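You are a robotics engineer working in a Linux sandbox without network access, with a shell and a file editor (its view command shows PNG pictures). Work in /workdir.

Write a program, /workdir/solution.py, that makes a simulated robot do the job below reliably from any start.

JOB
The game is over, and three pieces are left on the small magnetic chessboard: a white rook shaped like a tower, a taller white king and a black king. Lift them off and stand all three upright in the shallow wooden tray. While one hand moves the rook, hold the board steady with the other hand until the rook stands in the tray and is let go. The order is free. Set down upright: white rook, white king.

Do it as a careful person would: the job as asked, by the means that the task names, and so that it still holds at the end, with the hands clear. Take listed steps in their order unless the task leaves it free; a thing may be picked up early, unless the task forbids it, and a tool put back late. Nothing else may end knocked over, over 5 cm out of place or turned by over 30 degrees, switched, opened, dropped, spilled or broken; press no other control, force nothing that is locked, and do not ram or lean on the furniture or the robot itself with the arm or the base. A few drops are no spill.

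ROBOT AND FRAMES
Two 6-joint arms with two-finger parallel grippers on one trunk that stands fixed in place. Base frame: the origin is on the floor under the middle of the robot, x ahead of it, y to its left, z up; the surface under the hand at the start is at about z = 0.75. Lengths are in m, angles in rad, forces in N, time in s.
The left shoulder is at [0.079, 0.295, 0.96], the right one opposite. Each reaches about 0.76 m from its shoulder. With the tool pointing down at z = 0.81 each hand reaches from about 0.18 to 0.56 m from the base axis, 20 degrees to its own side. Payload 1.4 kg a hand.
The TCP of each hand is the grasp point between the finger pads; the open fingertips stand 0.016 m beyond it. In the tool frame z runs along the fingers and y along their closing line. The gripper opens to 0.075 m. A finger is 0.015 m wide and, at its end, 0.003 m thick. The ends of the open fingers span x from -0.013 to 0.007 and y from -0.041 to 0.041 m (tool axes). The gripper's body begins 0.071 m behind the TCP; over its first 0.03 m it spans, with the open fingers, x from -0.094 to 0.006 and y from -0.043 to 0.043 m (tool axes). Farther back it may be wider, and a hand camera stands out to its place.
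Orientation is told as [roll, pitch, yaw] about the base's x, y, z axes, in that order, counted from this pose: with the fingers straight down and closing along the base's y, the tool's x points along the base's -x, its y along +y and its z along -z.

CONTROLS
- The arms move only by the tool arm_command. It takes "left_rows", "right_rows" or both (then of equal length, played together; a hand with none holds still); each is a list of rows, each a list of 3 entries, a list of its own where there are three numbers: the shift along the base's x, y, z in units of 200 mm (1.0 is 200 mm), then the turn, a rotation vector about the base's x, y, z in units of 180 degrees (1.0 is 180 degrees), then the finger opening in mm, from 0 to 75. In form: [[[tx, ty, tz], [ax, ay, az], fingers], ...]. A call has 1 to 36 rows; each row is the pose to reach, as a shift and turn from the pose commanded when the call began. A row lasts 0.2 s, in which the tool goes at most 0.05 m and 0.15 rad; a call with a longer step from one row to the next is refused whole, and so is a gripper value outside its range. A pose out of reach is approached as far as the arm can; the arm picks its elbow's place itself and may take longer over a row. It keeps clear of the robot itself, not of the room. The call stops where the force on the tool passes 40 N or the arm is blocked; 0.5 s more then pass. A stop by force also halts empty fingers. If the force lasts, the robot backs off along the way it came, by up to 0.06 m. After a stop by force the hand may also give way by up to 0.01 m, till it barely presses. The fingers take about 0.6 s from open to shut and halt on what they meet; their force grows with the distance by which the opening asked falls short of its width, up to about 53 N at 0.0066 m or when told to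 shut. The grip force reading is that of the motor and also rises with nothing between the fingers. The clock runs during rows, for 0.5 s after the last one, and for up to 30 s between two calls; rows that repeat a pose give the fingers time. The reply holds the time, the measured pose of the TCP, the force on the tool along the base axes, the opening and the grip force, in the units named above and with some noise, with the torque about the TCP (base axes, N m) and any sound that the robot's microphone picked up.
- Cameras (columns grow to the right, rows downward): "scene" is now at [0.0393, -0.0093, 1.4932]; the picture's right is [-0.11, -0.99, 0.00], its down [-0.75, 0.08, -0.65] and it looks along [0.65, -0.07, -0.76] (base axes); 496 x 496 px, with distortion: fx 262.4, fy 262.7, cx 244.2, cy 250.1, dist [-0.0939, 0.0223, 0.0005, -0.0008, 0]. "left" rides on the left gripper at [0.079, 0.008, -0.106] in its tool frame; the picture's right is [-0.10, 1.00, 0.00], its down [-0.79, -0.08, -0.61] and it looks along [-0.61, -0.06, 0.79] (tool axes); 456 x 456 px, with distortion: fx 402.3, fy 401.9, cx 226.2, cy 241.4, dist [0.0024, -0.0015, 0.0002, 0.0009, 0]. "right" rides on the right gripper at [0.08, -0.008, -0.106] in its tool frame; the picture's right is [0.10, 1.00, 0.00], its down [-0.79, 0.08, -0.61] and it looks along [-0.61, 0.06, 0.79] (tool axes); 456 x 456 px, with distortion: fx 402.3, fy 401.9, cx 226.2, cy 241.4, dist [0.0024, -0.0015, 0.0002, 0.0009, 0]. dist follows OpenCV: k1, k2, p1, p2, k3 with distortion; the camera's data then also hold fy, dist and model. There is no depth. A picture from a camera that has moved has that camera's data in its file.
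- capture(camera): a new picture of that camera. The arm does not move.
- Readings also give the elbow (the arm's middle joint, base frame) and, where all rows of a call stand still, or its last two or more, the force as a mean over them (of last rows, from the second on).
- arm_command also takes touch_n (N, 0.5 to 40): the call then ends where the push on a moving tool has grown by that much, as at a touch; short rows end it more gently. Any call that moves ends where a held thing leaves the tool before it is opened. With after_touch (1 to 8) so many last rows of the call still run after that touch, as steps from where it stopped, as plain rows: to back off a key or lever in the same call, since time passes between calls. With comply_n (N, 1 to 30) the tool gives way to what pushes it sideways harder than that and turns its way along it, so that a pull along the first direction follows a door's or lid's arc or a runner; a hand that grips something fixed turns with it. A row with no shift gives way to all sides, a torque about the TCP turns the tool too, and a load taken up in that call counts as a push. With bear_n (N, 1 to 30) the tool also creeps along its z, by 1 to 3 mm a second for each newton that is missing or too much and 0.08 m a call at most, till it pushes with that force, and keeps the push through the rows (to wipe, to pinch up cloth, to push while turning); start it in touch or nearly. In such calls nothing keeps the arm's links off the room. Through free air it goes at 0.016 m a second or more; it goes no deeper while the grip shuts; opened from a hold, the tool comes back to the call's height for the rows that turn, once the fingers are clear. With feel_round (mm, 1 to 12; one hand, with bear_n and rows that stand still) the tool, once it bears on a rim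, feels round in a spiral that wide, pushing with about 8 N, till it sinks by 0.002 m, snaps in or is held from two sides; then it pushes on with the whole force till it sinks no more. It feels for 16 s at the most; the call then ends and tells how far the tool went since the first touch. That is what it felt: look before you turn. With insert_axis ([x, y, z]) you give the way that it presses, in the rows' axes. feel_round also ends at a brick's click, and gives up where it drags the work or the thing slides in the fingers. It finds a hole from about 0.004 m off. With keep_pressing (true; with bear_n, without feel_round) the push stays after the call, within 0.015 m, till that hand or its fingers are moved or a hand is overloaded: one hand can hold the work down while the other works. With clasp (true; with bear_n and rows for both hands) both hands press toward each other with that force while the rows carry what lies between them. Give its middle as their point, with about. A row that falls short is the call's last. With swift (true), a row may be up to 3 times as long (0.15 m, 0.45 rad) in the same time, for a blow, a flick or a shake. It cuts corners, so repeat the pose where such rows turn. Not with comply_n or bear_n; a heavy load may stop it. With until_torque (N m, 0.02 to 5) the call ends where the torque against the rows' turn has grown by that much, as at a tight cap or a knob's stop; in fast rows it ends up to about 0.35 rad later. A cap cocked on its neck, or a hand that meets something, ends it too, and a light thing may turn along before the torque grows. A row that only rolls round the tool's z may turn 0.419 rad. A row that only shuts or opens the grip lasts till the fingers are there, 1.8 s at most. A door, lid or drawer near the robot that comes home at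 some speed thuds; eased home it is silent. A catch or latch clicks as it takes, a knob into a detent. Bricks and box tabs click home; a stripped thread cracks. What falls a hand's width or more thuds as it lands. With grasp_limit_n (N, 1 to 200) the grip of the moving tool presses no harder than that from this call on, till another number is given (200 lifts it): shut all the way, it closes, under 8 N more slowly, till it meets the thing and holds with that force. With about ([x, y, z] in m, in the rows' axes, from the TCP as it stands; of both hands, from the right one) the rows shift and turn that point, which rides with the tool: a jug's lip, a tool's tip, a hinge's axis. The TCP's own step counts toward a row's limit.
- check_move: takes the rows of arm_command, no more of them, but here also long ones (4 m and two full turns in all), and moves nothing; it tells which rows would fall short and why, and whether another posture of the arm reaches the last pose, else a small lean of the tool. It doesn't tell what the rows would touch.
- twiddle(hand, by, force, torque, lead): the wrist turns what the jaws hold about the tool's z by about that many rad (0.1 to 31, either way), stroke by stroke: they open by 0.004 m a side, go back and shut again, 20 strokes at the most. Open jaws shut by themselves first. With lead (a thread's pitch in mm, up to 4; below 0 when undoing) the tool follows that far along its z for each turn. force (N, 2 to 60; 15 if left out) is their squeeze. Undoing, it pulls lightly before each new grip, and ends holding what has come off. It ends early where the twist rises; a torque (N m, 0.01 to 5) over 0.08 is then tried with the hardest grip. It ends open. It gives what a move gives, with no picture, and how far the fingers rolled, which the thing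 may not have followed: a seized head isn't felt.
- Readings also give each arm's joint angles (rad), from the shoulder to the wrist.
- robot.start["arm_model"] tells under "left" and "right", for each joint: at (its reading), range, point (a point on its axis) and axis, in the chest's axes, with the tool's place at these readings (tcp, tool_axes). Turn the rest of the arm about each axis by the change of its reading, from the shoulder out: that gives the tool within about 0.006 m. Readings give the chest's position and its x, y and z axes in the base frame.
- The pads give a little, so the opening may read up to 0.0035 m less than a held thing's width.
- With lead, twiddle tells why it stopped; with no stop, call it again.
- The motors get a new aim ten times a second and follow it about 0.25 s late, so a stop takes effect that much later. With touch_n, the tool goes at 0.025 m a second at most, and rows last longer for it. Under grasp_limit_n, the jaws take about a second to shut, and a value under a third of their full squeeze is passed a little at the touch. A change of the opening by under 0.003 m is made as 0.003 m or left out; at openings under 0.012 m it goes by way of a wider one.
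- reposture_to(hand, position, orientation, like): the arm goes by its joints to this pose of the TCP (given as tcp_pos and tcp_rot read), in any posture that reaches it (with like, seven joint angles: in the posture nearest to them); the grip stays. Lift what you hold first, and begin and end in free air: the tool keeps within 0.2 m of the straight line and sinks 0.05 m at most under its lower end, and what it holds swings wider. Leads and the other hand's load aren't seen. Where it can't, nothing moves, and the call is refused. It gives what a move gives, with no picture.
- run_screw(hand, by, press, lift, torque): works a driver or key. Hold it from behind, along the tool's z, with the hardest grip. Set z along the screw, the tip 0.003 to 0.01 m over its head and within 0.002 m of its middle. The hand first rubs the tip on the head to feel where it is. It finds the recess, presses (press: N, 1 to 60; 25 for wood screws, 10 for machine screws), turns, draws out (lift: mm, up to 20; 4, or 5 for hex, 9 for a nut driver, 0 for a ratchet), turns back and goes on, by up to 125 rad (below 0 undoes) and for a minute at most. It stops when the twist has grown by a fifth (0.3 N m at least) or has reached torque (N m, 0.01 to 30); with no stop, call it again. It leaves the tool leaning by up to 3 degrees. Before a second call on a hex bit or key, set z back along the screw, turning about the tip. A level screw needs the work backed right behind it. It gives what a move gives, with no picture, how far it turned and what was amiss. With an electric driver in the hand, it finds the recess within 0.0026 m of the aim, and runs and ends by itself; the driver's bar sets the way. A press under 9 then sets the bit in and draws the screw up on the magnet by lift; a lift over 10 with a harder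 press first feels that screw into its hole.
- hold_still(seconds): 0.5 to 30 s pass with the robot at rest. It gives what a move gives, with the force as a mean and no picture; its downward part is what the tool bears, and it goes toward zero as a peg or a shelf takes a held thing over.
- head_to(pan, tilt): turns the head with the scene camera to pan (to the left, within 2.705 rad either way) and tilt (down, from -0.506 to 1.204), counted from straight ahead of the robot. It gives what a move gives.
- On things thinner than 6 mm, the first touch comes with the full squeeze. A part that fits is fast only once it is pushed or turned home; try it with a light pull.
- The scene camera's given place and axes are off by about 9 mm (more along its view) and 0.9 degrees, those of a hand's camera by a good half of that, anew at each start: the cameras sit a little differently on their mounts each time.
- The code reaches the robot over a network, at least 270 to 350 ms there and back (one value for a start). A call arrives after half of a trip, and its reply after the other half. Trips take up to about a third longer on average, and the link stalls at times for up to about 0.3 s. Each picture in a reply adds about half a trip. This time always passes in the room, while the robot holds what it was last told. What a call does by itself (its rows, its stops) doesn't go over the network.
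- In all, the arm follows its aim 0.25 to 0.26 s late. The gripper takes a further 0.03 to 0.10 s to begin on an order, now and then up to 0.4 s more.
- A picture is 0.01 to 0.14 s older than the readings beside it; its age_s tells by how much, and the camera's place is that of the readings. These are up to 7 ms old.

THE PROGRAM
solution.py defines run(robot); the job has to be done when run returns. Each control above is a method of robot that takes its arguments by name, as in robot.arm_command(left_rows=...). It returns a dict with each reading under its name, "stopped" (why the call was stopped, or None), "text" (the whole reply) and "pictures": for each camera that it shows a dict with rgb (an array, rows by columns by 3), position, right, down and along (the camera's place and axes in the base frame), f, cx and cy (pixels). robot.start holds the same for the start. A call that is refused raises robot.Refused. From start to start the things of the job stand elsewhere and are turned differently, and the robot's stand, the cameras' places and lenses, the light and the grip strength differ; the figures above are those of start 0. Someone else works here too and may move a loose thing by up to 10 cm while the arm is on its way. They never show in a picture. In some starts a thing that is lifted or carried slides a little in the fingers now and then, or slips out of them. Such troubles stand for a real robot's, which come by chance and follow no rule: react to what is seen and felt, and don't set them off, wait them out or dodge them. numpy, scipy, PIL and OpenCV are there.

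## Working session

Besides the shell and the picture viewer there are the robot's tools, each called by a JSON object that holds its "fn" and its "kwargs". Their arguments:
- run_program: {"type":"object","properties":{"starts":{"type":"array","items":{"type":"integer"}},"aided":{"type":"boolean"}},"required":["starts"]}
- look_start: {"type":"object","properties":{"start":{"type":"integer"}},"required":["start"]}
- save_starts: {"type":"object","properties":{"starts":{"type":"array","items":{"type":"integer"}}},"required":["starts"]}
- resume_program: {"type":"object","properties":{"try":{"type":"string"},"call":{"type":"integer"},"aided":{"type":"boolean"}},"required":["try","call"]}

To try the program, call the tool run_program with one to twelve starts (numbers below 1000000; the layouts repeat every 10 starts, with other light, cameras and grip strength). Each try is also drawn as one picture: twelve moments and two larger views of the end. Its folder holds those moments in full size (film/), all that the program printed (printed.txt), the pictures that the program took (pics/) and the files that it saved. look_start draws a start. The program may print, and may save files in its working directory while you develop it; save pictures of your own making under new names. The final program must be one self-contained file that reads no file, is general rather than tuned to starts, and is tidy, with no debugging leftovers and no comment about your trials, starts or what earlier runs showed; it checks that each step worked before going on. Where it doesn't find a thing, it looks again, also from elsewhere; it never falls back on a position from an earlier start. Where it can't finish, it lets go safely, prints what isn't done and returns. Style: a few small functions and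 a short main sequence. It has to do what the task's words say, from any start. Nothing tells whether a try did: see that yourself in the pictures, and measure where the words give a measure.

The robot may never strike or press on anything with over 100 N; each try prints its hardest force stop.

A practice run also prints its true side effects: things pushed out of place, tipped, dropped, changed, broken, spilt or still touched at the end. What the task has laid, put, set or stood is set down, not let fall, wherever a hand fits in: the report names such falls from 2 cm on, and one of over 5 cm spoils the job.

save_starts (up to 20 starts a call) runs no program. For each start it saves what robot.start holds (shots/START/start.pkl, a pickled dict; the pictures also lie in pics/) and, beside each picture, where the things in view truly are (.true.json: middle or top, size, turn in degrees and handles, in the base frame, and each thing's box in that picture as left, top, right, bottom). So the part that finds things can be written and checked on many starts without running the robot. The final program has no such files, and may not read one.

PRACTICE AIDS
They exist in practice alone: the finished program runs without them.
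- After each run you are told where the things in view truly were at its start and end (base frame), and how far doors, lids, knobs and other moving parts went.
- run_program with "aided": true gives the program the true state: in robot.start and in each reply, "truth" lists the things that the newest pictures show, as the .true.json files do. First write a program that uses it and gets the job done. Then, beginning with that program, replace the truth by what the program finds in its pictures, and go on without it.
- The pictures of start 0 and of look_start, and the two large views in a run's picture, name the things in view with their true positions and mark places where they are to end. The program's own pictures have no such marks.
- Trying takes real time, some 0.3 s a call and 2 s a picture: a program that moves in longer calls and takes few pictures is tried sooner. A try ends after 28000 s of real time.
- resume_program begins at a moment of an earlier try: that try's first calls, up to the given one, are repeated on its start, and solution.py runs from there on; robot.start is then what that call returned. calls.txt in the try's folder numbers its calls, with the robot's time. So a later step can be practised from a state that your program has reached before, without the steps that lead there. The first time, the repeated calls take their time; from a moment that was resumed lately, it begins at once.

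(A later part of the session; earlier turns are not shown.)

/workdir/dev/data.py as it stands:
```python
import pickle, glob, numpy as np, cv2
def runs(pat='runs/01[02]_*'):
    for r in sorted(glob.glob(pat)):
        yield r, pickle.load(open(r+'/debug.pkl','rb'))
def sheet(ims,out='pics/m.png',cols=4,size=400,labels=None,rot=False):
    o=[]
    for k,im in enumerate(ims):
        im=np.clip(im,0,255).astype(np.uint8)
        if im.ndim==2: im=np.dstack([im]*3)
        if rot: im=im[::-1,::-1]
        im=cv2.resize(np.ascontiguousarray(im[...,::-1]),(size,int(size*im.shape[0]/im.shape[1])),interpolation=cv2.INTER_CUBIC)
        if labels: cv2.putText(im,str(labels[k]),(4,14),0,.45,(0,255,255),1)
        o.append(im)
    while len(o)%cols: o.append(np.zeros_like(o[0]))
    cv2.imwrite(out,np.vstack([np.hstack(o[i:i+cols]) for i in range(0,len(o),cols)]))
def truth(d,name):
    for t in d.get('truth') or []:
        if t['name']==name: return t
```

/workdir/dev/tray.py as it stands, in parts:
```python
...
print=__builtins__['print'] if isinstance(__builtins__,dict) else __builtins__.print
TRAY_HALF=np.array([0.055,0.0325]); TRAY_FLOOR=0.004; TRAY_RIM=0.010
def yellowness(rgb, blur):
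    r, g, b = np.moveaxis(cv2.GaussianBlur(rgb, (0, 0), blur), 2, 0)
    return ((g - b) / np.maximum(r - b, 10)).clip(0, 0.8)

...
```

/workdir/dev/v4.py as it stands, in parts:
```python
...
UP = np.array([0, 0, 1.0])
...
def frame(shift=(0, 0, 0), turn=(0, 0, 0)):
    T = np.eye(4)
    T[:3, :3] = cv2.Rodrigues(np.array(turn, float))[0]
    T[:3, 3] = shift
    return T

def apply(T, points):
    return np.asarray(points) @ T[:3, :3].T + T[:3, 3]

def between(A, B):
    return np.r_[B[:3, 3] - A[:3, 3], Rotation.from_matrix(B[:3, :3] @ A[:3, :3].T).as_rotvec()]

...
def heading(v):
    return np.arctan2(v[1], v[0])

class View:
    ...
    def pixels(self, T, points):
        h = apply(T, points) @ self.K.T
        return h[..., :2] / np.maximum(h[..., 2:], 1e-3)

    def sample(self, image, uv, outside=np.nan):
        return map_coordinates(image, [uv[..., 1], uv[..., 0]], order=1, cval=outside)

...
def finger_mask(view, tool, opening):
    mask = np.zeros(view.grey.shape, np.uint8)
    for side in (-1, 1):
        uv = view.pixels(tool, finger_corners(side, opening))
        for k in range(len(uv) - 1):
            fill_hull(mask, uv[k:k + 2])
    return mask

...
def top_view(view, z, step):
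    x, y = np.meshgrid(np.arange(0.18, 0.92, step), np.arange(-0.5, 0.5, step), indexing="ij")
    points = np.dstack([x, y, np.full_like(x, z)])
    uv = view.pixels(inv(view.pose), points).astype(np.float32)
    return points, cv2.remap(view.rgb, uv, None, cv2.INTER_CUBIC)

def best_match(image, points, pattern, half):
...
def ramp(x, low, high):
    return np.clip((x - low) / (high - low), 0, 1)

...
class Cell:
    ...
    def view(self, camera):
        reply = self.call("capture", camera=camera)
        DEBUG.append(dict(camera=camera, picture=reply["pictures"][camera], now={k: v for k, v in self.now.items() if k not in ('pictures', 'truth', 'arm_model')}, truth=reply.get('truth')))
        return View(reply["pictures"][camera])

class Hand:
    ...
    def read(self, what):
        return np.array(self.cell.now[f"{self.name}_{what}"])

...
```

View /workdir/pics/m.png

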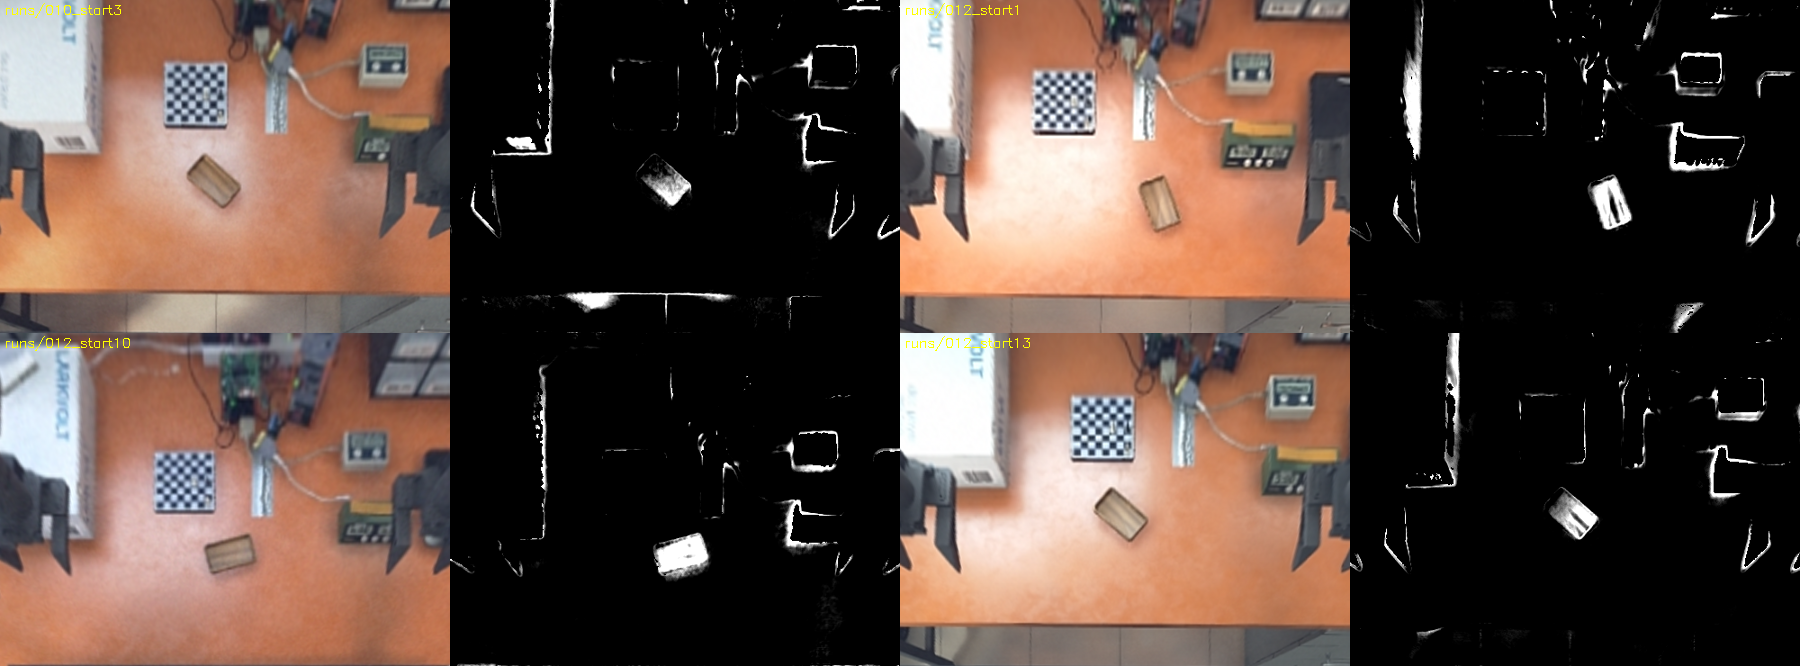

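```bash
cd /workdir && cat > dev/t21.py <<'E'
from tray import *
import json
def block(x, y):
    out = np.maximum(abs(x) - TRAY_HALF[0], abs(y) - TRAY_HALF[1])
    inside, around = out < 0, (out > 0.003) & (out < 0.015)
    return inside / inside.sum() - around / around.sum()
def wood1(rgb):
    rgb = rgb.clip(0, 255)
    hue = yellowness(rgb, 0.7)
    above = lambda image: image - cv2.medianBlur(image.astype(np.uint8), 91)
    warm = (rgb[..., 0] > 1.02 * rgb[..., 1]) & (rgb[..., 0] > 1.1 * rgb[..., 2])
    return ramp(above(255 * hue), 5, 25) * ramp(-above(rgb[..., 0]), 0, 15) * warm
S=[]
for r,D in runs('runs/01[02]*'):
    S.append((r[5:],D[0]['picture'],truth(D[0],'wooden piece tray')))
for k in range(20):
    st=pickle.load(open(f'shots/{k}/start.pkl','rb'))
    f=glob.glob(f'shots/{k}/pics/*scene*.true.json')[0]; j=json.load(open(f))
    j=j if isinstance(j,list) else j.get('things')
    S.append((f'shot{k}',st['pictures']['scene'],truth({'truth':j},'wooden piece tray')))
for n,p,t in S:
    points,rgb=top_view(View(p),0.757,0.002)
    w=wood1(rgb).astype(np.float32)
    s,T=best_match(w,points,block,0.09)
    w2=w*(norm(points-T[:3,3],axis=2)>0.08)
    s2,T2=best_match(w2.astype(np.float32),points,block,0.09)
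    print(n,round(s,2),round(s2,2),T2[:2,3].round(2), *([((T[:2,3]-t['centre'][:2])*1000).round(),round((np.degrees(heading(T[:,0]))-t['yaw']+90)%180-90)] if t else ['hidden']))
E
cd /workdir && time python3 dev/t21.py
```

```text
010_start1 0.72 0.23 [ 0.73 -0.27] [-10. -17.] 2
010_start3 0.91 0.19 [0.24 0.15] [ 7. 14.] -1
010_start4 0.83 0.21 [0.92 0.33] [-1. 11.] 3
012_start1 0.75 0.25 [ 0.6  -0.25] [-10. -17.] -2
012_start10 0.87 0.47 [0.63 0.27] [-6. -8.] 1
012_start11 0.75 0.46 [0.61 0.36] [4. 9.] 0
012_start13 0.95 0.31 [0.56 0.32] [5. 0.] 1
012_start2 0.93 0.26 [0.5  0.33] [-4. 13.] 2
012_start5 0.85 0.37 [0.92 0.31] [5. 2.] 2
012_start6 0.73 0.65 [0.45 0.32] [-3.  0.] 0
012_start7 0.74 0.34 [0.58 0.33] [  0. -10.] 3
012_start8 0.89 0.4 [0.85 0.34] [ -7. -22.] 3
012_start9 0.91 0.2 [0.72 0.22] [ 2. -6.] 2
shot0 0.87 0.31 [ 0.55 -0.37] [ 8. 20.] 3
shot1 0.5 0.35 [ 0.83 -0.48] [-10. -11.] -4
shot2 0.94 0.29 [ 0.64 -0.42] [-8. 13.] 2
shot3 0.96 0.35 [ 0.67 -0.49] [ 3. 12.] 1
shot4 0.45 0.24 [ 0.39 -0.22] [485. 593.] 7
shot5 0.83 0.39 [ 0.55 -0.5 ] [9. 0.] 4
shot6 0.57 0.5 [0.45 0.38] [-3.  2.] 2
shot7 0.57 0.32 [ 0.73 -0.36] [-4. -8.] 3
shot8 0.91 0.35 [0.85 0.11] [ -3. -22.] 1
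shot9 0.9 0.27 [ 0.6 -0.4] [ 4. -6.] 4
shot10 0.81 0.38 [ 0.18 -0.37] [-6. -2.] 3
shot11 0.47 0.4 [0.55 0.43] [ 380. -297.] 6
shot12 0.98 0.37 [ 0.83 -0.46] [ 4. 15.] 2
shot13 0.47 0.22 [ 0.63 -0.48] [ 3. -8.] -1
shot14 0.46 0.29 [0.19 0.4 ] [ 5. 13.] 3
shot15 0.89 0.39 [0.39 0.4 ] [ 1. -6.] 4
shot16 0.91 0.31 [ 0.18 -0.39] [19.  0.] 2
shot17 0.86 0.16 [ 0.18 -0.37] [18. -8.] 1
shot18 0.86 0.33 [0.39 0.5 ] [ -3. -10.] 1
shot19 0.72 0.55 [ 0.18 -0.47] [ 2. 12.] 4
real	0m37.193s
user	0m37.240s
sys	0m0.244s
```

```bash
cd /workdir && python3 - <<'E'
s=open('dev/t21.py').read()
a=s.index('def block'); b=s.index('S=[]')
s=s[:a]+'''
def best_match(images, points, patterns):
    step = points[1, 0, 0] - points[0, 0, 0]
    grid = np.dstack([*np.mgrid[-45:46, -45:46] * step, np.zeros((91, 91))])
    best = (-np.inf, None)
    for yaw in np.radians(np.arange(-90, 90, 2)):
        x, y, _ = np.moveaxis(apply(frame(turn=-yaw * UP), grid), 2, 0)
        score = sum(cv2.filter2D(np.float32(image), -1, np.float32(pattern / abs(pattern).sum())) for image, pattern in zip(images, patterns(x, y)))
        k = np.unravel_index(score.argmax(), score.shape)
        if score[k] > best[0]:
            best = (score[k], frame(points[k], yaw * UP))
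    return best
def block(x, y):
    out = np.maximum(abs(x) - TRAY_HALF[0], abs(y) - TRAY_HALF[1])
    return 1.0*(out < 0), -1.0*((out > 0.004) & (out < 0.015))
def wood1(rgb):
    rgb = rgb.clip(0, 255)
    above = lambda image: image - cv2.medianBlur(image.astype(np.uint8), 91)
    warm = (rgb[..., 0] > 1.02 * rgb[..., 1]) & (rgb[..., 0] > 1.1 * rgb[..., 2])
    wood = ramp(above(255 * yellowness(rgb, 0.7)), 5, 25) * ramp(-above(rgb[..., 0]), 0, 15) * warm
    return wood, np.maximum(wood, ramp(abs(above(rgb[...,0])), 15, 40))
'''+s[b:]
s=s.replace("w=wood1(rgb).astype(np.float32)","w,f=wood1(rgb)").replace("best_match(w,points,block,0.09)","best_match((w,f),points,block)").replace("best_match(w2.astype(np.float32),points,block,0.09)","best_match((w2,f),points,block)")
open('dev/t21.py','w').write(s)
E
python3 dev/t21.py
```

```text
010_start1 0.62 0.13 [ 0.22 -0.14] [-12. -15.] -2
010_start3 0.81 0.09 [ 0.23 -0.23] [ 3. 14.] -1
010_start4 0.71 0.22 [0.92 0.33] [-3. 11.] 3
012_start1 0.61 0.13 [ 0.22 -0.15] [-12. -15.] -2
012_start10 0.72 0.28 [0.63 0.28] [ -8. -10.] -1
012_start11 0.59 0.26 [0.64 0.35] [4. 9.] 0
012_start13 0.77 0.12 [0.23 0.31] [3. 0.] 1
012_start2 0.75 0.05 [0.73 0.25] [-6. 13.] 0
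012_start5 0.75 0.07 [0.92 0.31] [3. 4.] -2
012_start6 0.56 0.47 [0.47 0.3 ] [-7.  0.] 0
012_start7 0.62 0.26 [0.58 0.33] [ -4. -10.] 1
012_start8 0.74 0.22 [0.86 0.33] [ -9. -24.] 1
012_start9 0.71 0.06 [ 0.56 -0.33] [ 0. -6.] 0
shot0 0.77 0.18 [ 0.65 -0.29] [ 4. 20.] -1
shot1 0.16 0.14 [ 0.46 -0.07] [ 306. -435.] -26
shot2 0.75 0.17 [0.72 0.24] [-10.  13.] -2
shot3 0.8 0.12 [ 0.68 -0.49] [ 1. 12.] 1
shot4 0.2 0.19 [ 0.42 -0.23] [489. 593.] 9
shot5 0.71 0.24 [ 0.56 -0.5 ] [7. 2.] 0
shot6 0.42 0.32 [ 0.34 -0.04] [ 93. 474.] 60
shot7 0.19 0.18 [0.86 0.21] [-12.  20.] -5
shot8 0.77 0.32 [ 0.18 -0.39] [ -7. -22.] 1
shot9 0.58 0.04 [ 0.65 -0.43] [ 0. -2.] 2
shot10 0.53 0.38 [ 0.18 -0.35] [ -8. -10.] -5
shot11 0.27 0.21 [0.54 0.44] [ 374. -295.] -18
shot12 0.59 0.22 [ 0.79 -0.49] [ 0. 15.] 0
shot13 0.25 0.09 [0.23 0.31] [-21. -36.] -47
shot14 0.27 0.21 [ 0.4  -0.21] [-237.  633.] -53
shot15 0.76 0.11 [0.38 0.38] [-3. -6.] 0
shot16 0.81 0.21 [ 0.18 -0.39] [15.  0.] 0
shot17 0.81 0.0 [0.18 0.11] [14. -8.] -1
shot18 0.72 0.15 [0.85 0.21] [ -9. -10.] -1
shot19 0.53 0.25 [ 0.18 -0.45] [-2. 10.] 0
```

```bash
cd /workdir && cat > dev/t22.py <<'E'
exec(open('dev/t21.py').read().split('S=[]')[0])
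ims=[]
for r in ('012_start6','012_start11'):
    D=pickle.load(open(f'runs/{r}/debug.pkl','rb'))
    points,rgb=top_view(View(D[0]['picture']),0.757,0.002)
    w,f=wood1(rgb)
    ims+=[rgb,yellowness(rgb,0.7)*300,w*255,f*255]
sheet(ims,cols=4,size=450,rot=True)
E
cd dev && cd .. && PYTHONPATH=dev python3 dev/t22.py
```

```text
Traceback (most recent call last):
  File "/workdir/dev/t22.py", line 1, in <module>
    exec(open('dev/t21.py').read().split('S=[]')[0])
    ~~~~^^^^^^^^^^^^^^^^^^^^^^^^^^^^^^^^^^^^^^^^^^^^
  File "<string>", line 1, in <module>
  File "/workdir/dev/tray.py", line 2, in <module>
    from data import *
  File "/workdir/dev/data.py", line 1, in <module>
    import pickle, glob, numpy as np, cv2
ModuleNotFoundError: No module named 'cv2'
```

View /workdir/pics/m.png

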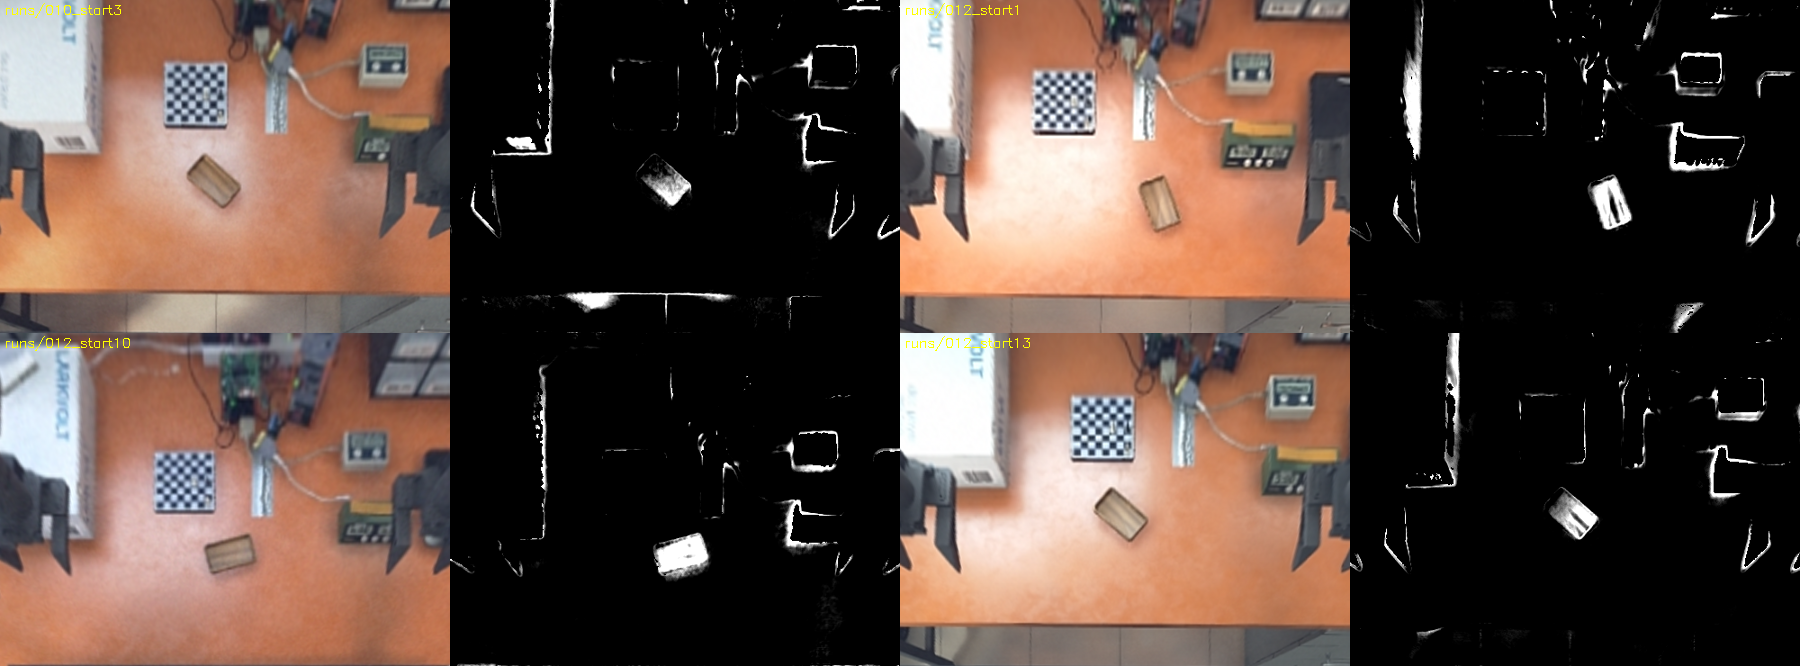

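```bash
cd /workdir && python3 dev/t22.py && echo ok
```

```text
ok
```

View /workdir/pics/m.png

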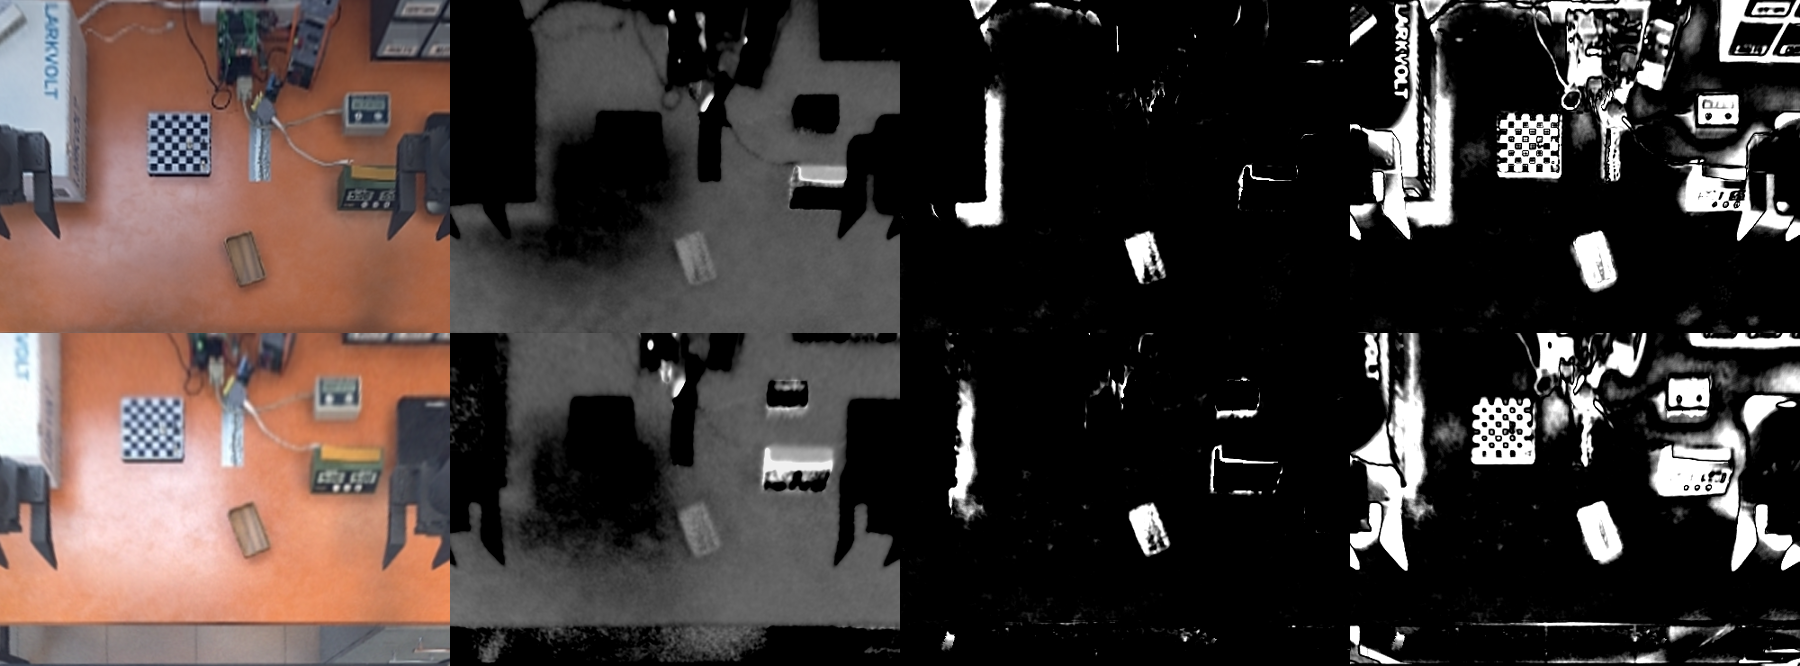

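```bash
cd /workdir && python3 - <<'E'
s=open('dev/t21.py').read()
a=s.index('def block'); b=s.index('S=[]')
s=s[:a]+'''
def block(x, y):
    out = np.maximum(abs(x) - TRAY_HALF[0], abs(y) - TRAY_HALF[1])
    return 1.0*(out < 0), -1.0*((out > 0.003) & (out < 0.015))
def wood1(rgb):
    red, green, blue = np.moveaxis(rgb.clip(0, 255), 2, 0)
    hue = yellowness(rgb, 0.7)
    darker = cv2.medianBlur(red.astype(np.uint8), 91) - red
    warm = (red > 1.02 * green) & (red > 1.1 * blue)
    table=np.median(hue[red > 1.6 * blue])
    wood = ramp(hue - table, -0.01, 0.08) * ramp(darker, 0, 15) * warm
    return wood, wood
'''+s[b:]
open('dev/t21.py','w').write(s)
E
python3 dev/t21.py
```

```text
010_start1 0.88 0.41 [ 0.22 -0.17] [-10. -15.] 2
010_start3 0.86 0.27 [0.26 0.16] [ 5. 14.] -1
010_start4 0.89 0.25 [0.92 0.33] [-3. 11.] 3
012_start1 0.9 0.45 [ 0.22 -0.17] [-10. -15.] 0
012_start10 0.73 0.17 [ 0.49 -0.27] [ -8. -12.] 3
012_start11 0.72 0.23 [ 0.75 -0.26] [4. 7.] 2
012_start13 0.94 0.24 [ 0.75 -0.36] [ 3. -2.] 1
012_start2 0.85 0.14 [ 0.55 -0.31] [-4. 13.] 2
012_start5 0.85 0.14 [ 0.29 -0.31] [5. 0.] 0
012_start6 0.81 0.17 [ 0.3  -0.35] [-5. -2.] 0
012_start7 0.76 0.18 [ 0.48 -0.26] [  0. -12.] -1
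012_start8 0.89 0.2 [ 0.45 -0.29] [ -7. -24.] 3
012_start9 0.91 0.19 [ 0.56 -0.33] [ 0. -6.] 2
shot0 0.87 0.27 [ 0.51 -0.37] [ 6. 18.] 1
shot1 0.62 0.39 [ 0.22 -0.17] [-12.  -9.] -2
shot2 0.87 0.07 [0.46 0.49] [-8. 13.] 2
shot3 0.88 0.31 [0.24 0.16] [ 3. 12.] 1
shot4 0.41 0.26 [ 0.42 -0.23] [493. 587.] -1
shot5 0.85 0.12 [ 0.48 -0.42] [11. -2.] 4
shot6 0.57 0.16 [ 0.53 -0.33] [-7.  0.] 0
shot7 0.45 0.16 [ 0.47 -0.24] [-6.  0.] 11
shot8 0.9 0.16 [ 0.61 -0.36] [ -3. -22.] 1
shot9 0.9 0.21 [ 0.58 -0.42] [ 2. -4.] 2
shot10 0.69 0.2 [ 0.52 -0.35] [-6. -8.] 3
shot11 0.13 0.13 [ 0.56 -0.26] [-238.  457.] -28
shot12 0.89 0.14 [ 0.54 -0.31] [ 4. 15.] 2
shot13 0.48 0.19 [0.24 0.31] [ 3. -8.] -1
shot14 0.47 0.18 [0.18 0.39] [ 3. 13.] 3
shot15 0.9 0.13 [0.18 0.29] [ 1. -6.] 4
shot16 0.93 0.19 [0.45 0.44] [17. -2.] 2
shot17 0.92 0.21 [0.41 0.5 ] [18. -8.] -1
shot18 0.9 0.12 [ 0.59 -0.36] [ -3. -12.] 1
shot19 0.71 0.44 [ 0.18 -0.45] [ 0. 10.] 2
```

```bash
cd /workdir && cat > dev/t23.py <<'E'
from tray import *
import time
def tray_outline(tray):
    """Points and outward directions along the tray's silhouette, as the camera sees it."""
    a = np.linspace(0, 2 * np.pi, 96, endpoint=False)
    ring = np.c_[np.cos(a), np.sin(a)]
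    ring = ring / abs(ring).max(1, keepdims=True) * TRAY_HALF
    core = ring.clip(0.009 - TRAY_HALF, TRAY_HALF - 0.009)
    out = (ring - core) / norm(ring - core, axis=1, keepdims=True)
    ring = core + 0.009 * out
    near = ((inv(tray)[:2, 3] - ring) * out).sum(1) > 0
    return np.c_[ring, np.where(near, -0.002, 0.009)], np.c_[-out[:, 1], out[:, 0], 0 * a]

def fit_tray(view, tray, reach=0.04):
    hue = np.where(view.hidden, np.nan, yellowness(view.rgb, 1.0))
    def steps(T, gap, shifts=np.zeros((1, 3))):
        points, along = tray_outline(T)
        line = view.pixels(T, points + 1e-3 * along) - view.pixels(T, points)
        out = line[:, ::-1] * (-1, 1) / norm(line, axis=1, keepdims=True)
        uv = view.pixels(T, points + shifts[:, None])
        step = view.sample(hue, uv - gap * out) - view.sample(hue, uv + gap * out)
        return np.tanh(step / 0.08)
    shifts = grid((0, 0, 0), reach, 0.002)
    turned = [tray @ frame(turn=yaw * UP) for yaw in np.radians(np.arange(-12, 13, 4))]
    scores = np.array([np.nansum(steps(T, 5, shifts), axis=1) for T in turned])
    k, s = np.unravel_index(scores.argmax(), scores.shape)
    tray = turned[k] @ frame(shifts[s])
    for gap in (5, 2.5):
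        def moved_by(x):
            return tray @ frame(x[:3] * 0.001, x[3] * 0.02 * UP)
        fit = minimize(lambda x: -np.nansum(steps(moved_by(x), gap)) + 0.02 * x[2] ** 2, np.zeros(4), method="Nelder-Mead", options=dict(initial_simplex=np.r_[np.zeros((1, 4)), 2 * np.eye(4)], xatol=0.1, fatol=0.05))
        tray = moved_by(fit.x)
    s = steps(tray, 4)[0]
    return tray, np.nanmean(s), np.isfinite(s).mean()
def true_tray(d):
    t=truth(d,'wooden piece tray')
    return frame((*t['centre'][:2],0.754),np.radians(t['yaw'])*UP)
def getview(d):
    v=View(d['picture']); v.hidden=cv2.dilate(finger_mask(v,d['mount'],d['now'][d['camera']+'_opening']),np.ones((7,7)))>0
    return v
if __name__=='__main__':
  ims=[];lab=[];res={}
  for r,D in runs('runs/012*'):
    TT=true_tray(D[0]); line=[]
    for k,d in enumerate(D):
        tag=d.get('tag','')
        if not tag.startswith(('over','near','clear','check')): continue
        v=getview(d); cam=d['pose']@inv(d['mount'])
        t0=time.time()
        T,s,vis=fit_tray(v,inv(cam)@TT@frame((0.01,-0.012,0),0.08*UP))
        res[r,k]=T
        e=between(TT,cam@T)
        line.append(f"{d['camera'][0]}{tag[:2]} {s:.2f}/{vis:.2f} {(e[:3]*1000).round().astype(int).tolist()} {np.degrees(e[5]):.0f}")
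        im=v.rgb.astype(np.uint8).copy()
        for p in v.pixels(T,tray_outline(T)[0]): cv2.circle(im,tuple(np.round(p).astype(int).clip(-999,999)),1,(0,255,0),-1)
        ims.append(im[:260]); lab.append(r[9:]+' '+tag)
    print(r[9:],' | '.join(line))
  print(time.time()-t0)
  pickle.dump(res,open('dev/trayfits.pkl','wb'))
  sheet(ims[::3][:30],cols=5,size=360,labels=lab[::3],rot=True)
E
python3 dev/t23.py
```

```text
start1 rov 0.83/0.56 [5, -2, -4] 1 | rne 0.67/1.00 [23, 8, -3] 1 | rcl 0.86/0.60 [6, 1, -4] 0 | lov 0.79/1.00 [-1, -9, 0] 0 | lne 0.69/1.00 [0, -7, 0] -0 | lcl 0.76/0.99 [-1, -9, 0] 0 | lov 0.77/1.00 [1, -8, -1] 0 | lne 0.65/1.00 [2, -10, -1] -1 | lcl 0.76/1.00 [1, -9, -1] -0 | rch 0.86/1.00 [3, 3, -5] 1
start10 rov 0.85/0.73 [-1, 17, -1] -1 | rne 0.66/0.88 [0, 16, -1] -1 | rcl 0.82/0.79 [1, 16, -2] -1 | lov 0.82/0.66 [3, 3, -1] 1 | lne 0.78/0.77 [4, 2, -1] 1 | lcl 0.86/0.68 [4, 2, -2] 1 | lov 0.89/0.59 [7, -2, -4] 2 | lne 0.79/0.52 [5, 0, -1] 3 | lcl 0.89/0.59 [5, -2, -3] 1 | rch 0.90/1.00 [0, 17, -4] 0
start11 rov 0.67/0.58 [-8, -14, 0] 1 | rne 0.54/0.71 [6, 56, 1] 0 | rcl 0.60/0.54 [-8, -14, 1] 1 | lov 0.77/1.00 [-1, -9, -1] 0 | lne 0.67/0.94 [0, -10, 0] -0 | lcl 0.76/1.00 [-1, -10, -1] -0 | lov 0.73/0.92 [0, -10, 0] 2 | lne 0.53/1.00 [0, -10, 1] 1 | lcl 0.73/0.85 [1, -10, 0] 1 | rch 0.87/0.83 [-6, -1, -2] 1
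start13 rov 0.91/0.58 [5, 2, -1] 0 | rne 0.74/0.73 [7, 3, -1] 1 | rcl 0.92/0.55 [5, 2, -2] 2 | rov 0.87/0.53 [-12, -17, 0] -1 | rne 0.67/1.00 [18, 19, -1] -0 | rcl 0.68/0.69 [7, 5, -1] 0 | lov 0.77/0.97 [-2, -9, 0] -0 | lne 0.79/0.88 [-1, -8, 1] 1 | lcl 0.76/0.84 [0, -9, 0] 0 | rch 0.96/1.00 [12, 9, -3] 1
start2 rov 0.92/0.80 [9, -3, -2] 3 | rne 0.82/0.73 [9, -3, -1] 2 | rcl 0.92/0.74 [9, -4, -2] 1 | rov 0.90/0.95 [10, -3, -2] 2 | rne 0.84/1.00 [10, -3, -1] 1 | rcl 0.86/0.82 [9, -4, -1] 3 | lov 0.60/1.00 [13, -14, -1] 3 | lne 0.84/0.89 [3, -6, -2] 2 | lcl 0.92/0.75 [3, -7, -3] 2 | rch 0.91/0.98 [9, -1, 3] 2
start5 rov 0.92/0.79 [5, 4, -3] 2 | rne 0.83/0.83 [4, 5, -2] 3 | rcl 0.94/0.70 [4, 4, -3] 2 | rov 0.91/1.00 [4, 4, -4] 3 | rne 0.83/0.93 [4, 3, -3] 2 | rcl 0.91/0.99 [3, 4, -3] 2 | rov 0.92/0.84 [3, 2, -4] 3 | rne 0.81/0.77 [3, 4, -4] 2 | rcl 0.89/0.82 [3, 2, -4] 3 | rch 0.93/1.00 [4, 6, -4] 3
start6 rov 0.80/0.58 [-4, 5, -1] -0 | rne 0.55/0.53 [-22, -3, 1] 2 | rcl 0.84/0.57 [-3, 6, -1] 0 | lov 0.74/1.00 [2, -4, -1] -1 | lne 0.69/0.93 [2, -4, 0] -1 | lcl 0.77/0.95 [2, -3, -1] -1 | lov 0.68/1.00 [4, -5, -1] -1 | lne 0.64/0.91 [5, -5, 0] -1 | lcl 0.71/1.00 [5, -5, -2] -1 | rch 0.94/1.00 [3, 10, -6] -2
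start7 rov 0.82/0.49 [1, -15, -5] 0 | rne 0.69/0.53 [4, -16, -6] 2 | rcl 0.70/0.46 [-6, -22, 2] 2 | lov 0.74/0.75 [7, 14, -3] 5 | lne 0.60/0.89 [9, -11, -3] 5 | lcl 0.63/0.90 [7, -10, -4] 5 | lov 0.68/0.68 [5, -8, -2] 5 | lne 0.37/0.82 [8, -13, -3] 5 | lcl 0.64/0.68 [5, -9, -2] 5 | rch 0.65/1.00 [0, 2, -4] 1
start8 rov 0.87/0.88 [-3, 16, -2] 0 | rne 0.76/0.94 [-3, 15, -1] -1 | rcl 0.87/0.88 [-4, 16, -2] -0 | rov 0.87/0.96 [-2, 16, -2] 0 | rne 0.75/0.92 [-2, 15, -2] -0 | rcl 0.87/0.95 [-2, 15, -2] -0
start9 rov 0.82/0.91 [6, 1, -4] -0 | rne 0.77/0.88 [6, 2, -3] -0 | rcl 0.82/0.90 [6, 2, -4] -0 | rov 0.82/0.92 [7, 1, -4] -0 | rne 0.62/1.00 [7, 1, -2] -1 | rcl 0.79/0.93 [6, 2, -4] -1 | rov 0.78/0.72 [8, 3, -3] 1 | rne 0.66/0.95 [23, 26, 1] 12 | rcl 0.78/0.71 [11, 5, -4] -1 | rch 0.92/1.00 [8, 0, 0] 1
0.09227395057678223
```

View /workdir/pics/m.png

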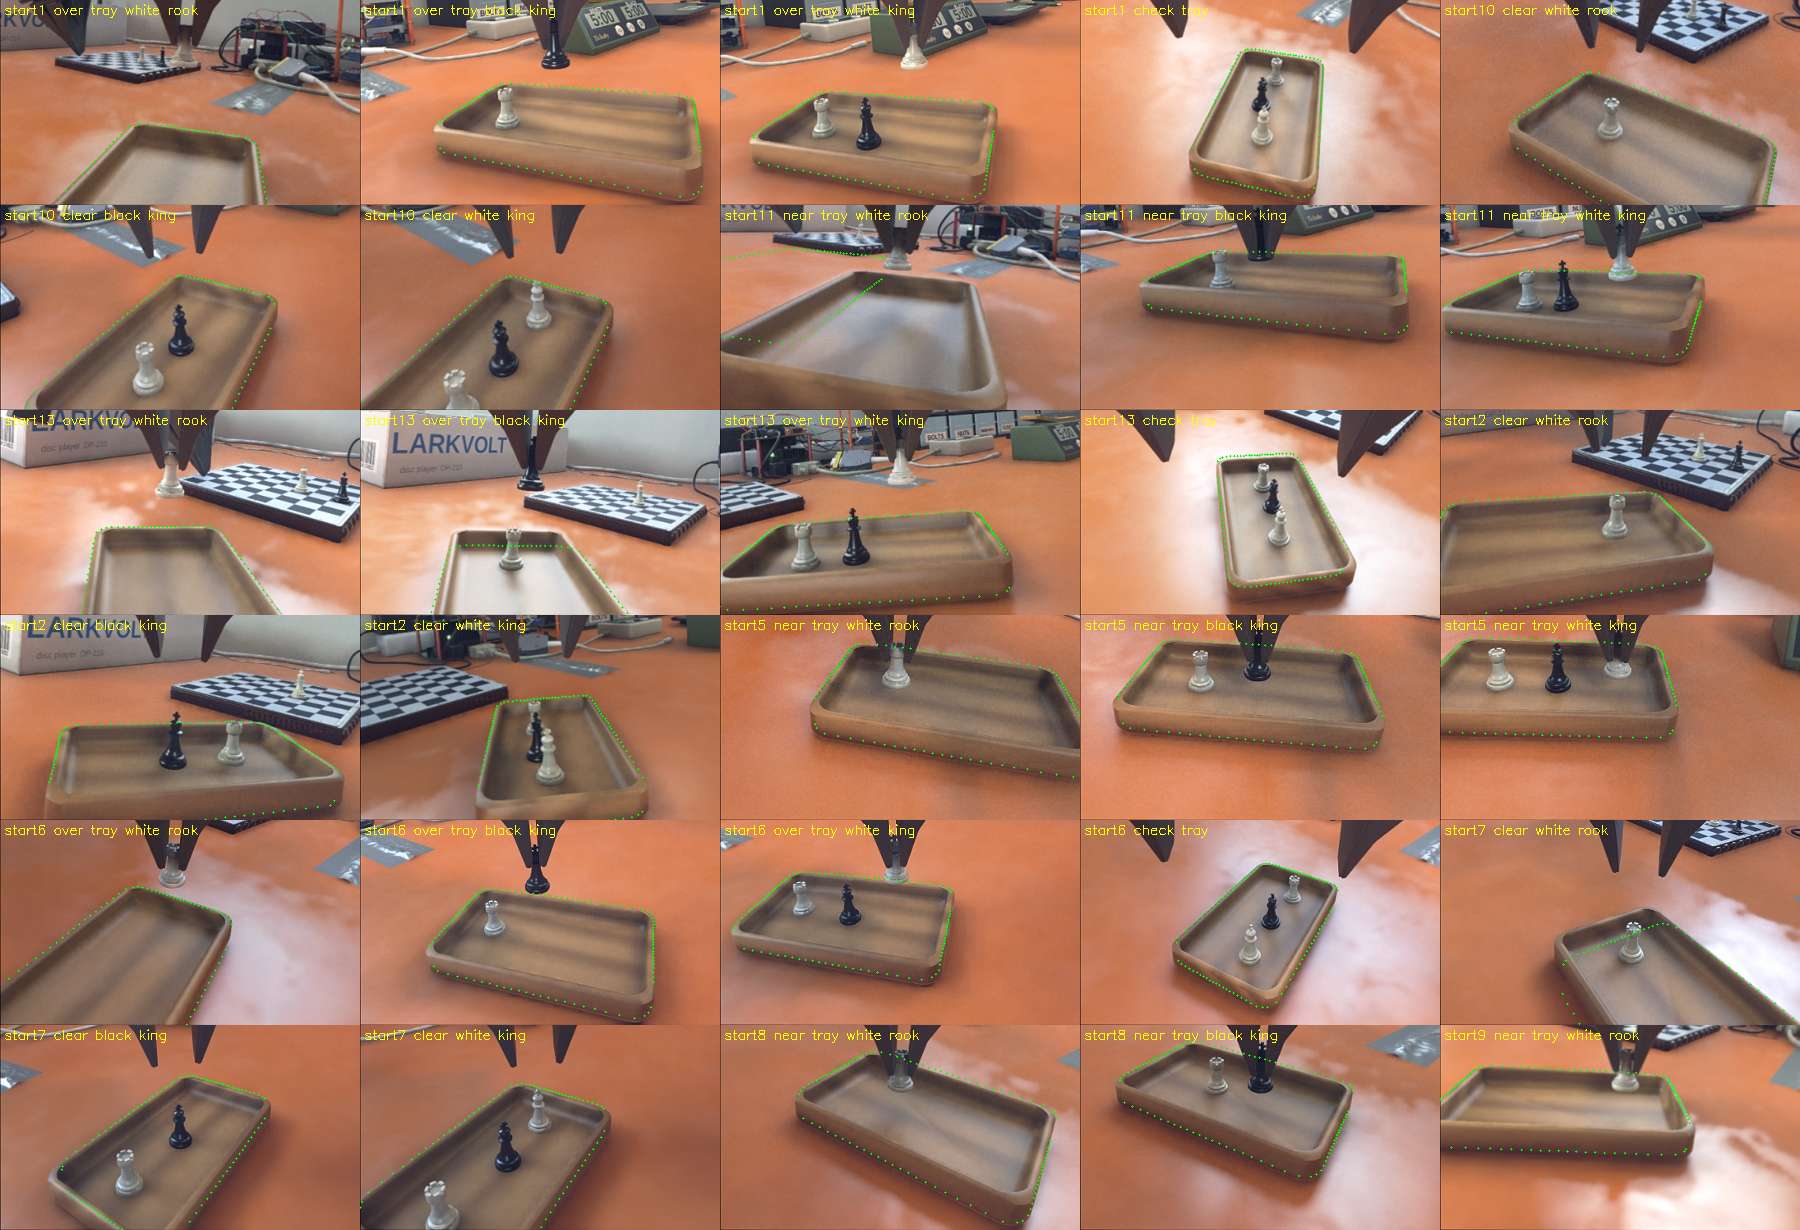

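```bash
cd /workdir && python3 - <<'E'
s=open('dev/t23.py').read()
s=s.replace("""    hue = np.where(view.hidden, np.nan, yellowness(view.rgb, 1.0))
""","""    hue = yellowness(view.rgb, 1.0)
    red, green, blue = np.moveaxis(view.rgb, 2, 0)
    wood = ramp(hue - np.percentile(hue[(red > 1.6 * blue) & ~view.hidden], 30), 0.01, 0.1) * (red > 1.1 * blue)
    wood = np.where(view.hidden, np.nan, wood)
""")
s=s.replace("""        step = view.sample(hue, uv - gap * out) - view.sample(hue, uv + gap * out)
        return np.tanh(step / 0.08)""","""        inside, outside, beyond = (view.sample(wood, uv + k * gap * out) for k in (-1, 1, 3))
        return inside - np.fmax(outside, beyond)""")
s=s.replace("im=v.rgb.astype(np.uint8).copy()","im=v.rgb.astype(np.uint8).copy()").replace("np.where(near, -0.002, 0.009)","np.where(near, -0.001, 0.009)")
s=s.replace("if not tag.startswith(('over','near','clear','check')): continue","if not tag.startswith(('over','clear','check')): continue")
open('dev/t23.py','w').write(s)
E
python3 dev/t23.py
```

```text
start1 rov 0.82/0.56 [4, -2, -3] 2 | rcl 0.75/0.58 [5, 0, -4] 1 | lov 0.65/1.00 [-1, -9, 0] 0 | lcl 0.63/1.00 [-1, -10, 0] 0 | lov 0.70/1.00 [1, -9, 0] 0 | lcl 0.69/1.00 [1, -10, -1] -0 | rch 0.69/1.00 [4, 3, -6] 1
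start10 rov 0.62/0.73 [-3, 16, 0] 0 | rcl 0.62/0.77 [-3, 14, -1] -0 | lov 0.82/0.69 [8, -2, -4] 1 | lcl 0.84/0.69 [8, -4, -5] 1 | lov 0.89/0.60 [7, -2, -4] 2 | lcl 0.91/0.60 [6, -3, -4] 1 | rch 0.59/1.00 [-2, 16, -4] 0
start11 rov 0.36/0.58 [-11, -12, 1] 2 | rcl 0.57/0.55 [-7, -13, 0] 2 | lov 0.59/1.00 [-2, -10, -1] -1 | lcl 0.58/1.00 [-2, -11, 0] -1 | lov 0.69/0.94 [1, -10, 0] 1 | lcl 0.69/0.89 [1, -11, 0] -0 | rch 0.63/0.82 [-7, -1, -2] 3
start13 rov 0.90/0.58 [5, 2, -1] 1 | rcl 0.87/0.54 [4, 2, -1] 0 | rov 0.51/0.67 [6, 3, -1] 0 | rcl 0.52/0.68 [6, 4, -1] 0 | lov 0.56/0.98 [0, -10, 1] 1 | lcl 0.56/0.89 [1, -9, 0] 2 | rch 0.78/1.00 [11, 8, -1] 1
start2 rov 0.59/0.80 [9, -3, -2] 3 | rcl 0.60/0.76 [11, -2, -3] 3 | rov 0.61/0.95 [8, -5, 0] 2 | rcl 0.64/0.86 [9, -3, -1] 4 | lov 0.78/0.89 [2, -6, -2] 3 | lcl 0.92/0.78 [3, -7, -3] 2 | rch 0.56/0.97 [12, 4, 3] 3
start5 rov 0.85/0.78 [4, 4, -3] 2 | rcl 0.90/0.69 [3, 3, -2] 3 | rov 0.78/1.00 [3, 3, -3] 3 | rcl 0.77/1.00 [3, 3, -3] 3 | rov 0.81/0.84 [3, 2, -4] 4 | rcl 0.81/0.81 [3, 2, -4] 3 | rch 0.79/1.00 [3, 6, -4] 3
start6 rov 0.70/0.61 [1, 11, -5] -0 | rcl 0.58/0.57 [-3, 7, -1] 0 | lov 0.56/1.00 [1, -3, 0] -1 | lcl 0.58/0.94 [1, -2, -1] -1 | lov 0.47/1.00 [3, -5, -1] -1 | lcl 0.60/1.00 [4, -5, -1] -2 | rch 0.73/1.00 [8, 13, -10] -0
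start7 rov 0.43/0.45 [-16, -21, 1] -0 | rcl 0.39/0.44 [-14, -19, -2] 0 | lov 0.46/0.90 [9, -3, 1] 6 | lcl 0.44/0.88 [8, -3, 0] 6 | lov 0.64/0.74 [10, -14, -7] 5 | lcl 0.61/0.73 [10, -14, -6] 5 | rch 0.35/1.00 [6, 6, -7] 1
start8 rov 0.58/0.86 [-6, 14, -1] 0 | rcl 0.60/0.85 [-6, 15, -2] 0 | rov 0.53/0.95 [-4, 16, -2] -0 | rcl 0.54/0.94 [-4, 15, -2] -0
start9 rov 0.60/0.90 [4, -1, -3] 0 | rcl 0.60/0.88 [4, 0, -3] 0 | rov 0.64/0.91 [5, -1, -3] -1 | rcl 0.58/0.93 [5, 0, -3] -0 | rov 0.61/0.68 [5, 0, -1] -0 | rcl 0.52/0.85 [18, 10, -2] 1 | rch 0.65/1.00 [12, 4, 0] 1
0.12148308753967285
```

```bash
cd /workdir && cat > dev/t24.py <<'E'
from t23 import *
ims=[];lab=[]
for r,tag in (('7','check tray'),('7','over tray white rook'),('7','over tray black king'),('11','over tray white rook'),('13','over tray black king'),('9','clear white king')):
    D=pickle.load(open(f'runs/012_start{r}/debug.pkl','rb'))
    d=[d for d in D if d.get('tag')==tag][0]; v=getview(d)
    hue=yellowness(v.rgb,1.0)
    L=np.log(cv2.GaussianBlur(v.rgb,(0,0),0.8)+8)
    ims+=[v.rgb[:240],hue[:240]*400,(L[:240,:,0]-4.2)*180,(L[:240,:,1]-L[:240,:,0]+0.8)*300]; lab+=[r+tag,'hue','logR','G/R']
sheet(ims,cols=4,size=440,labels=lab,rot=True)
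E
python3 dev/t24.py && echo ok
```

```text
ok
```

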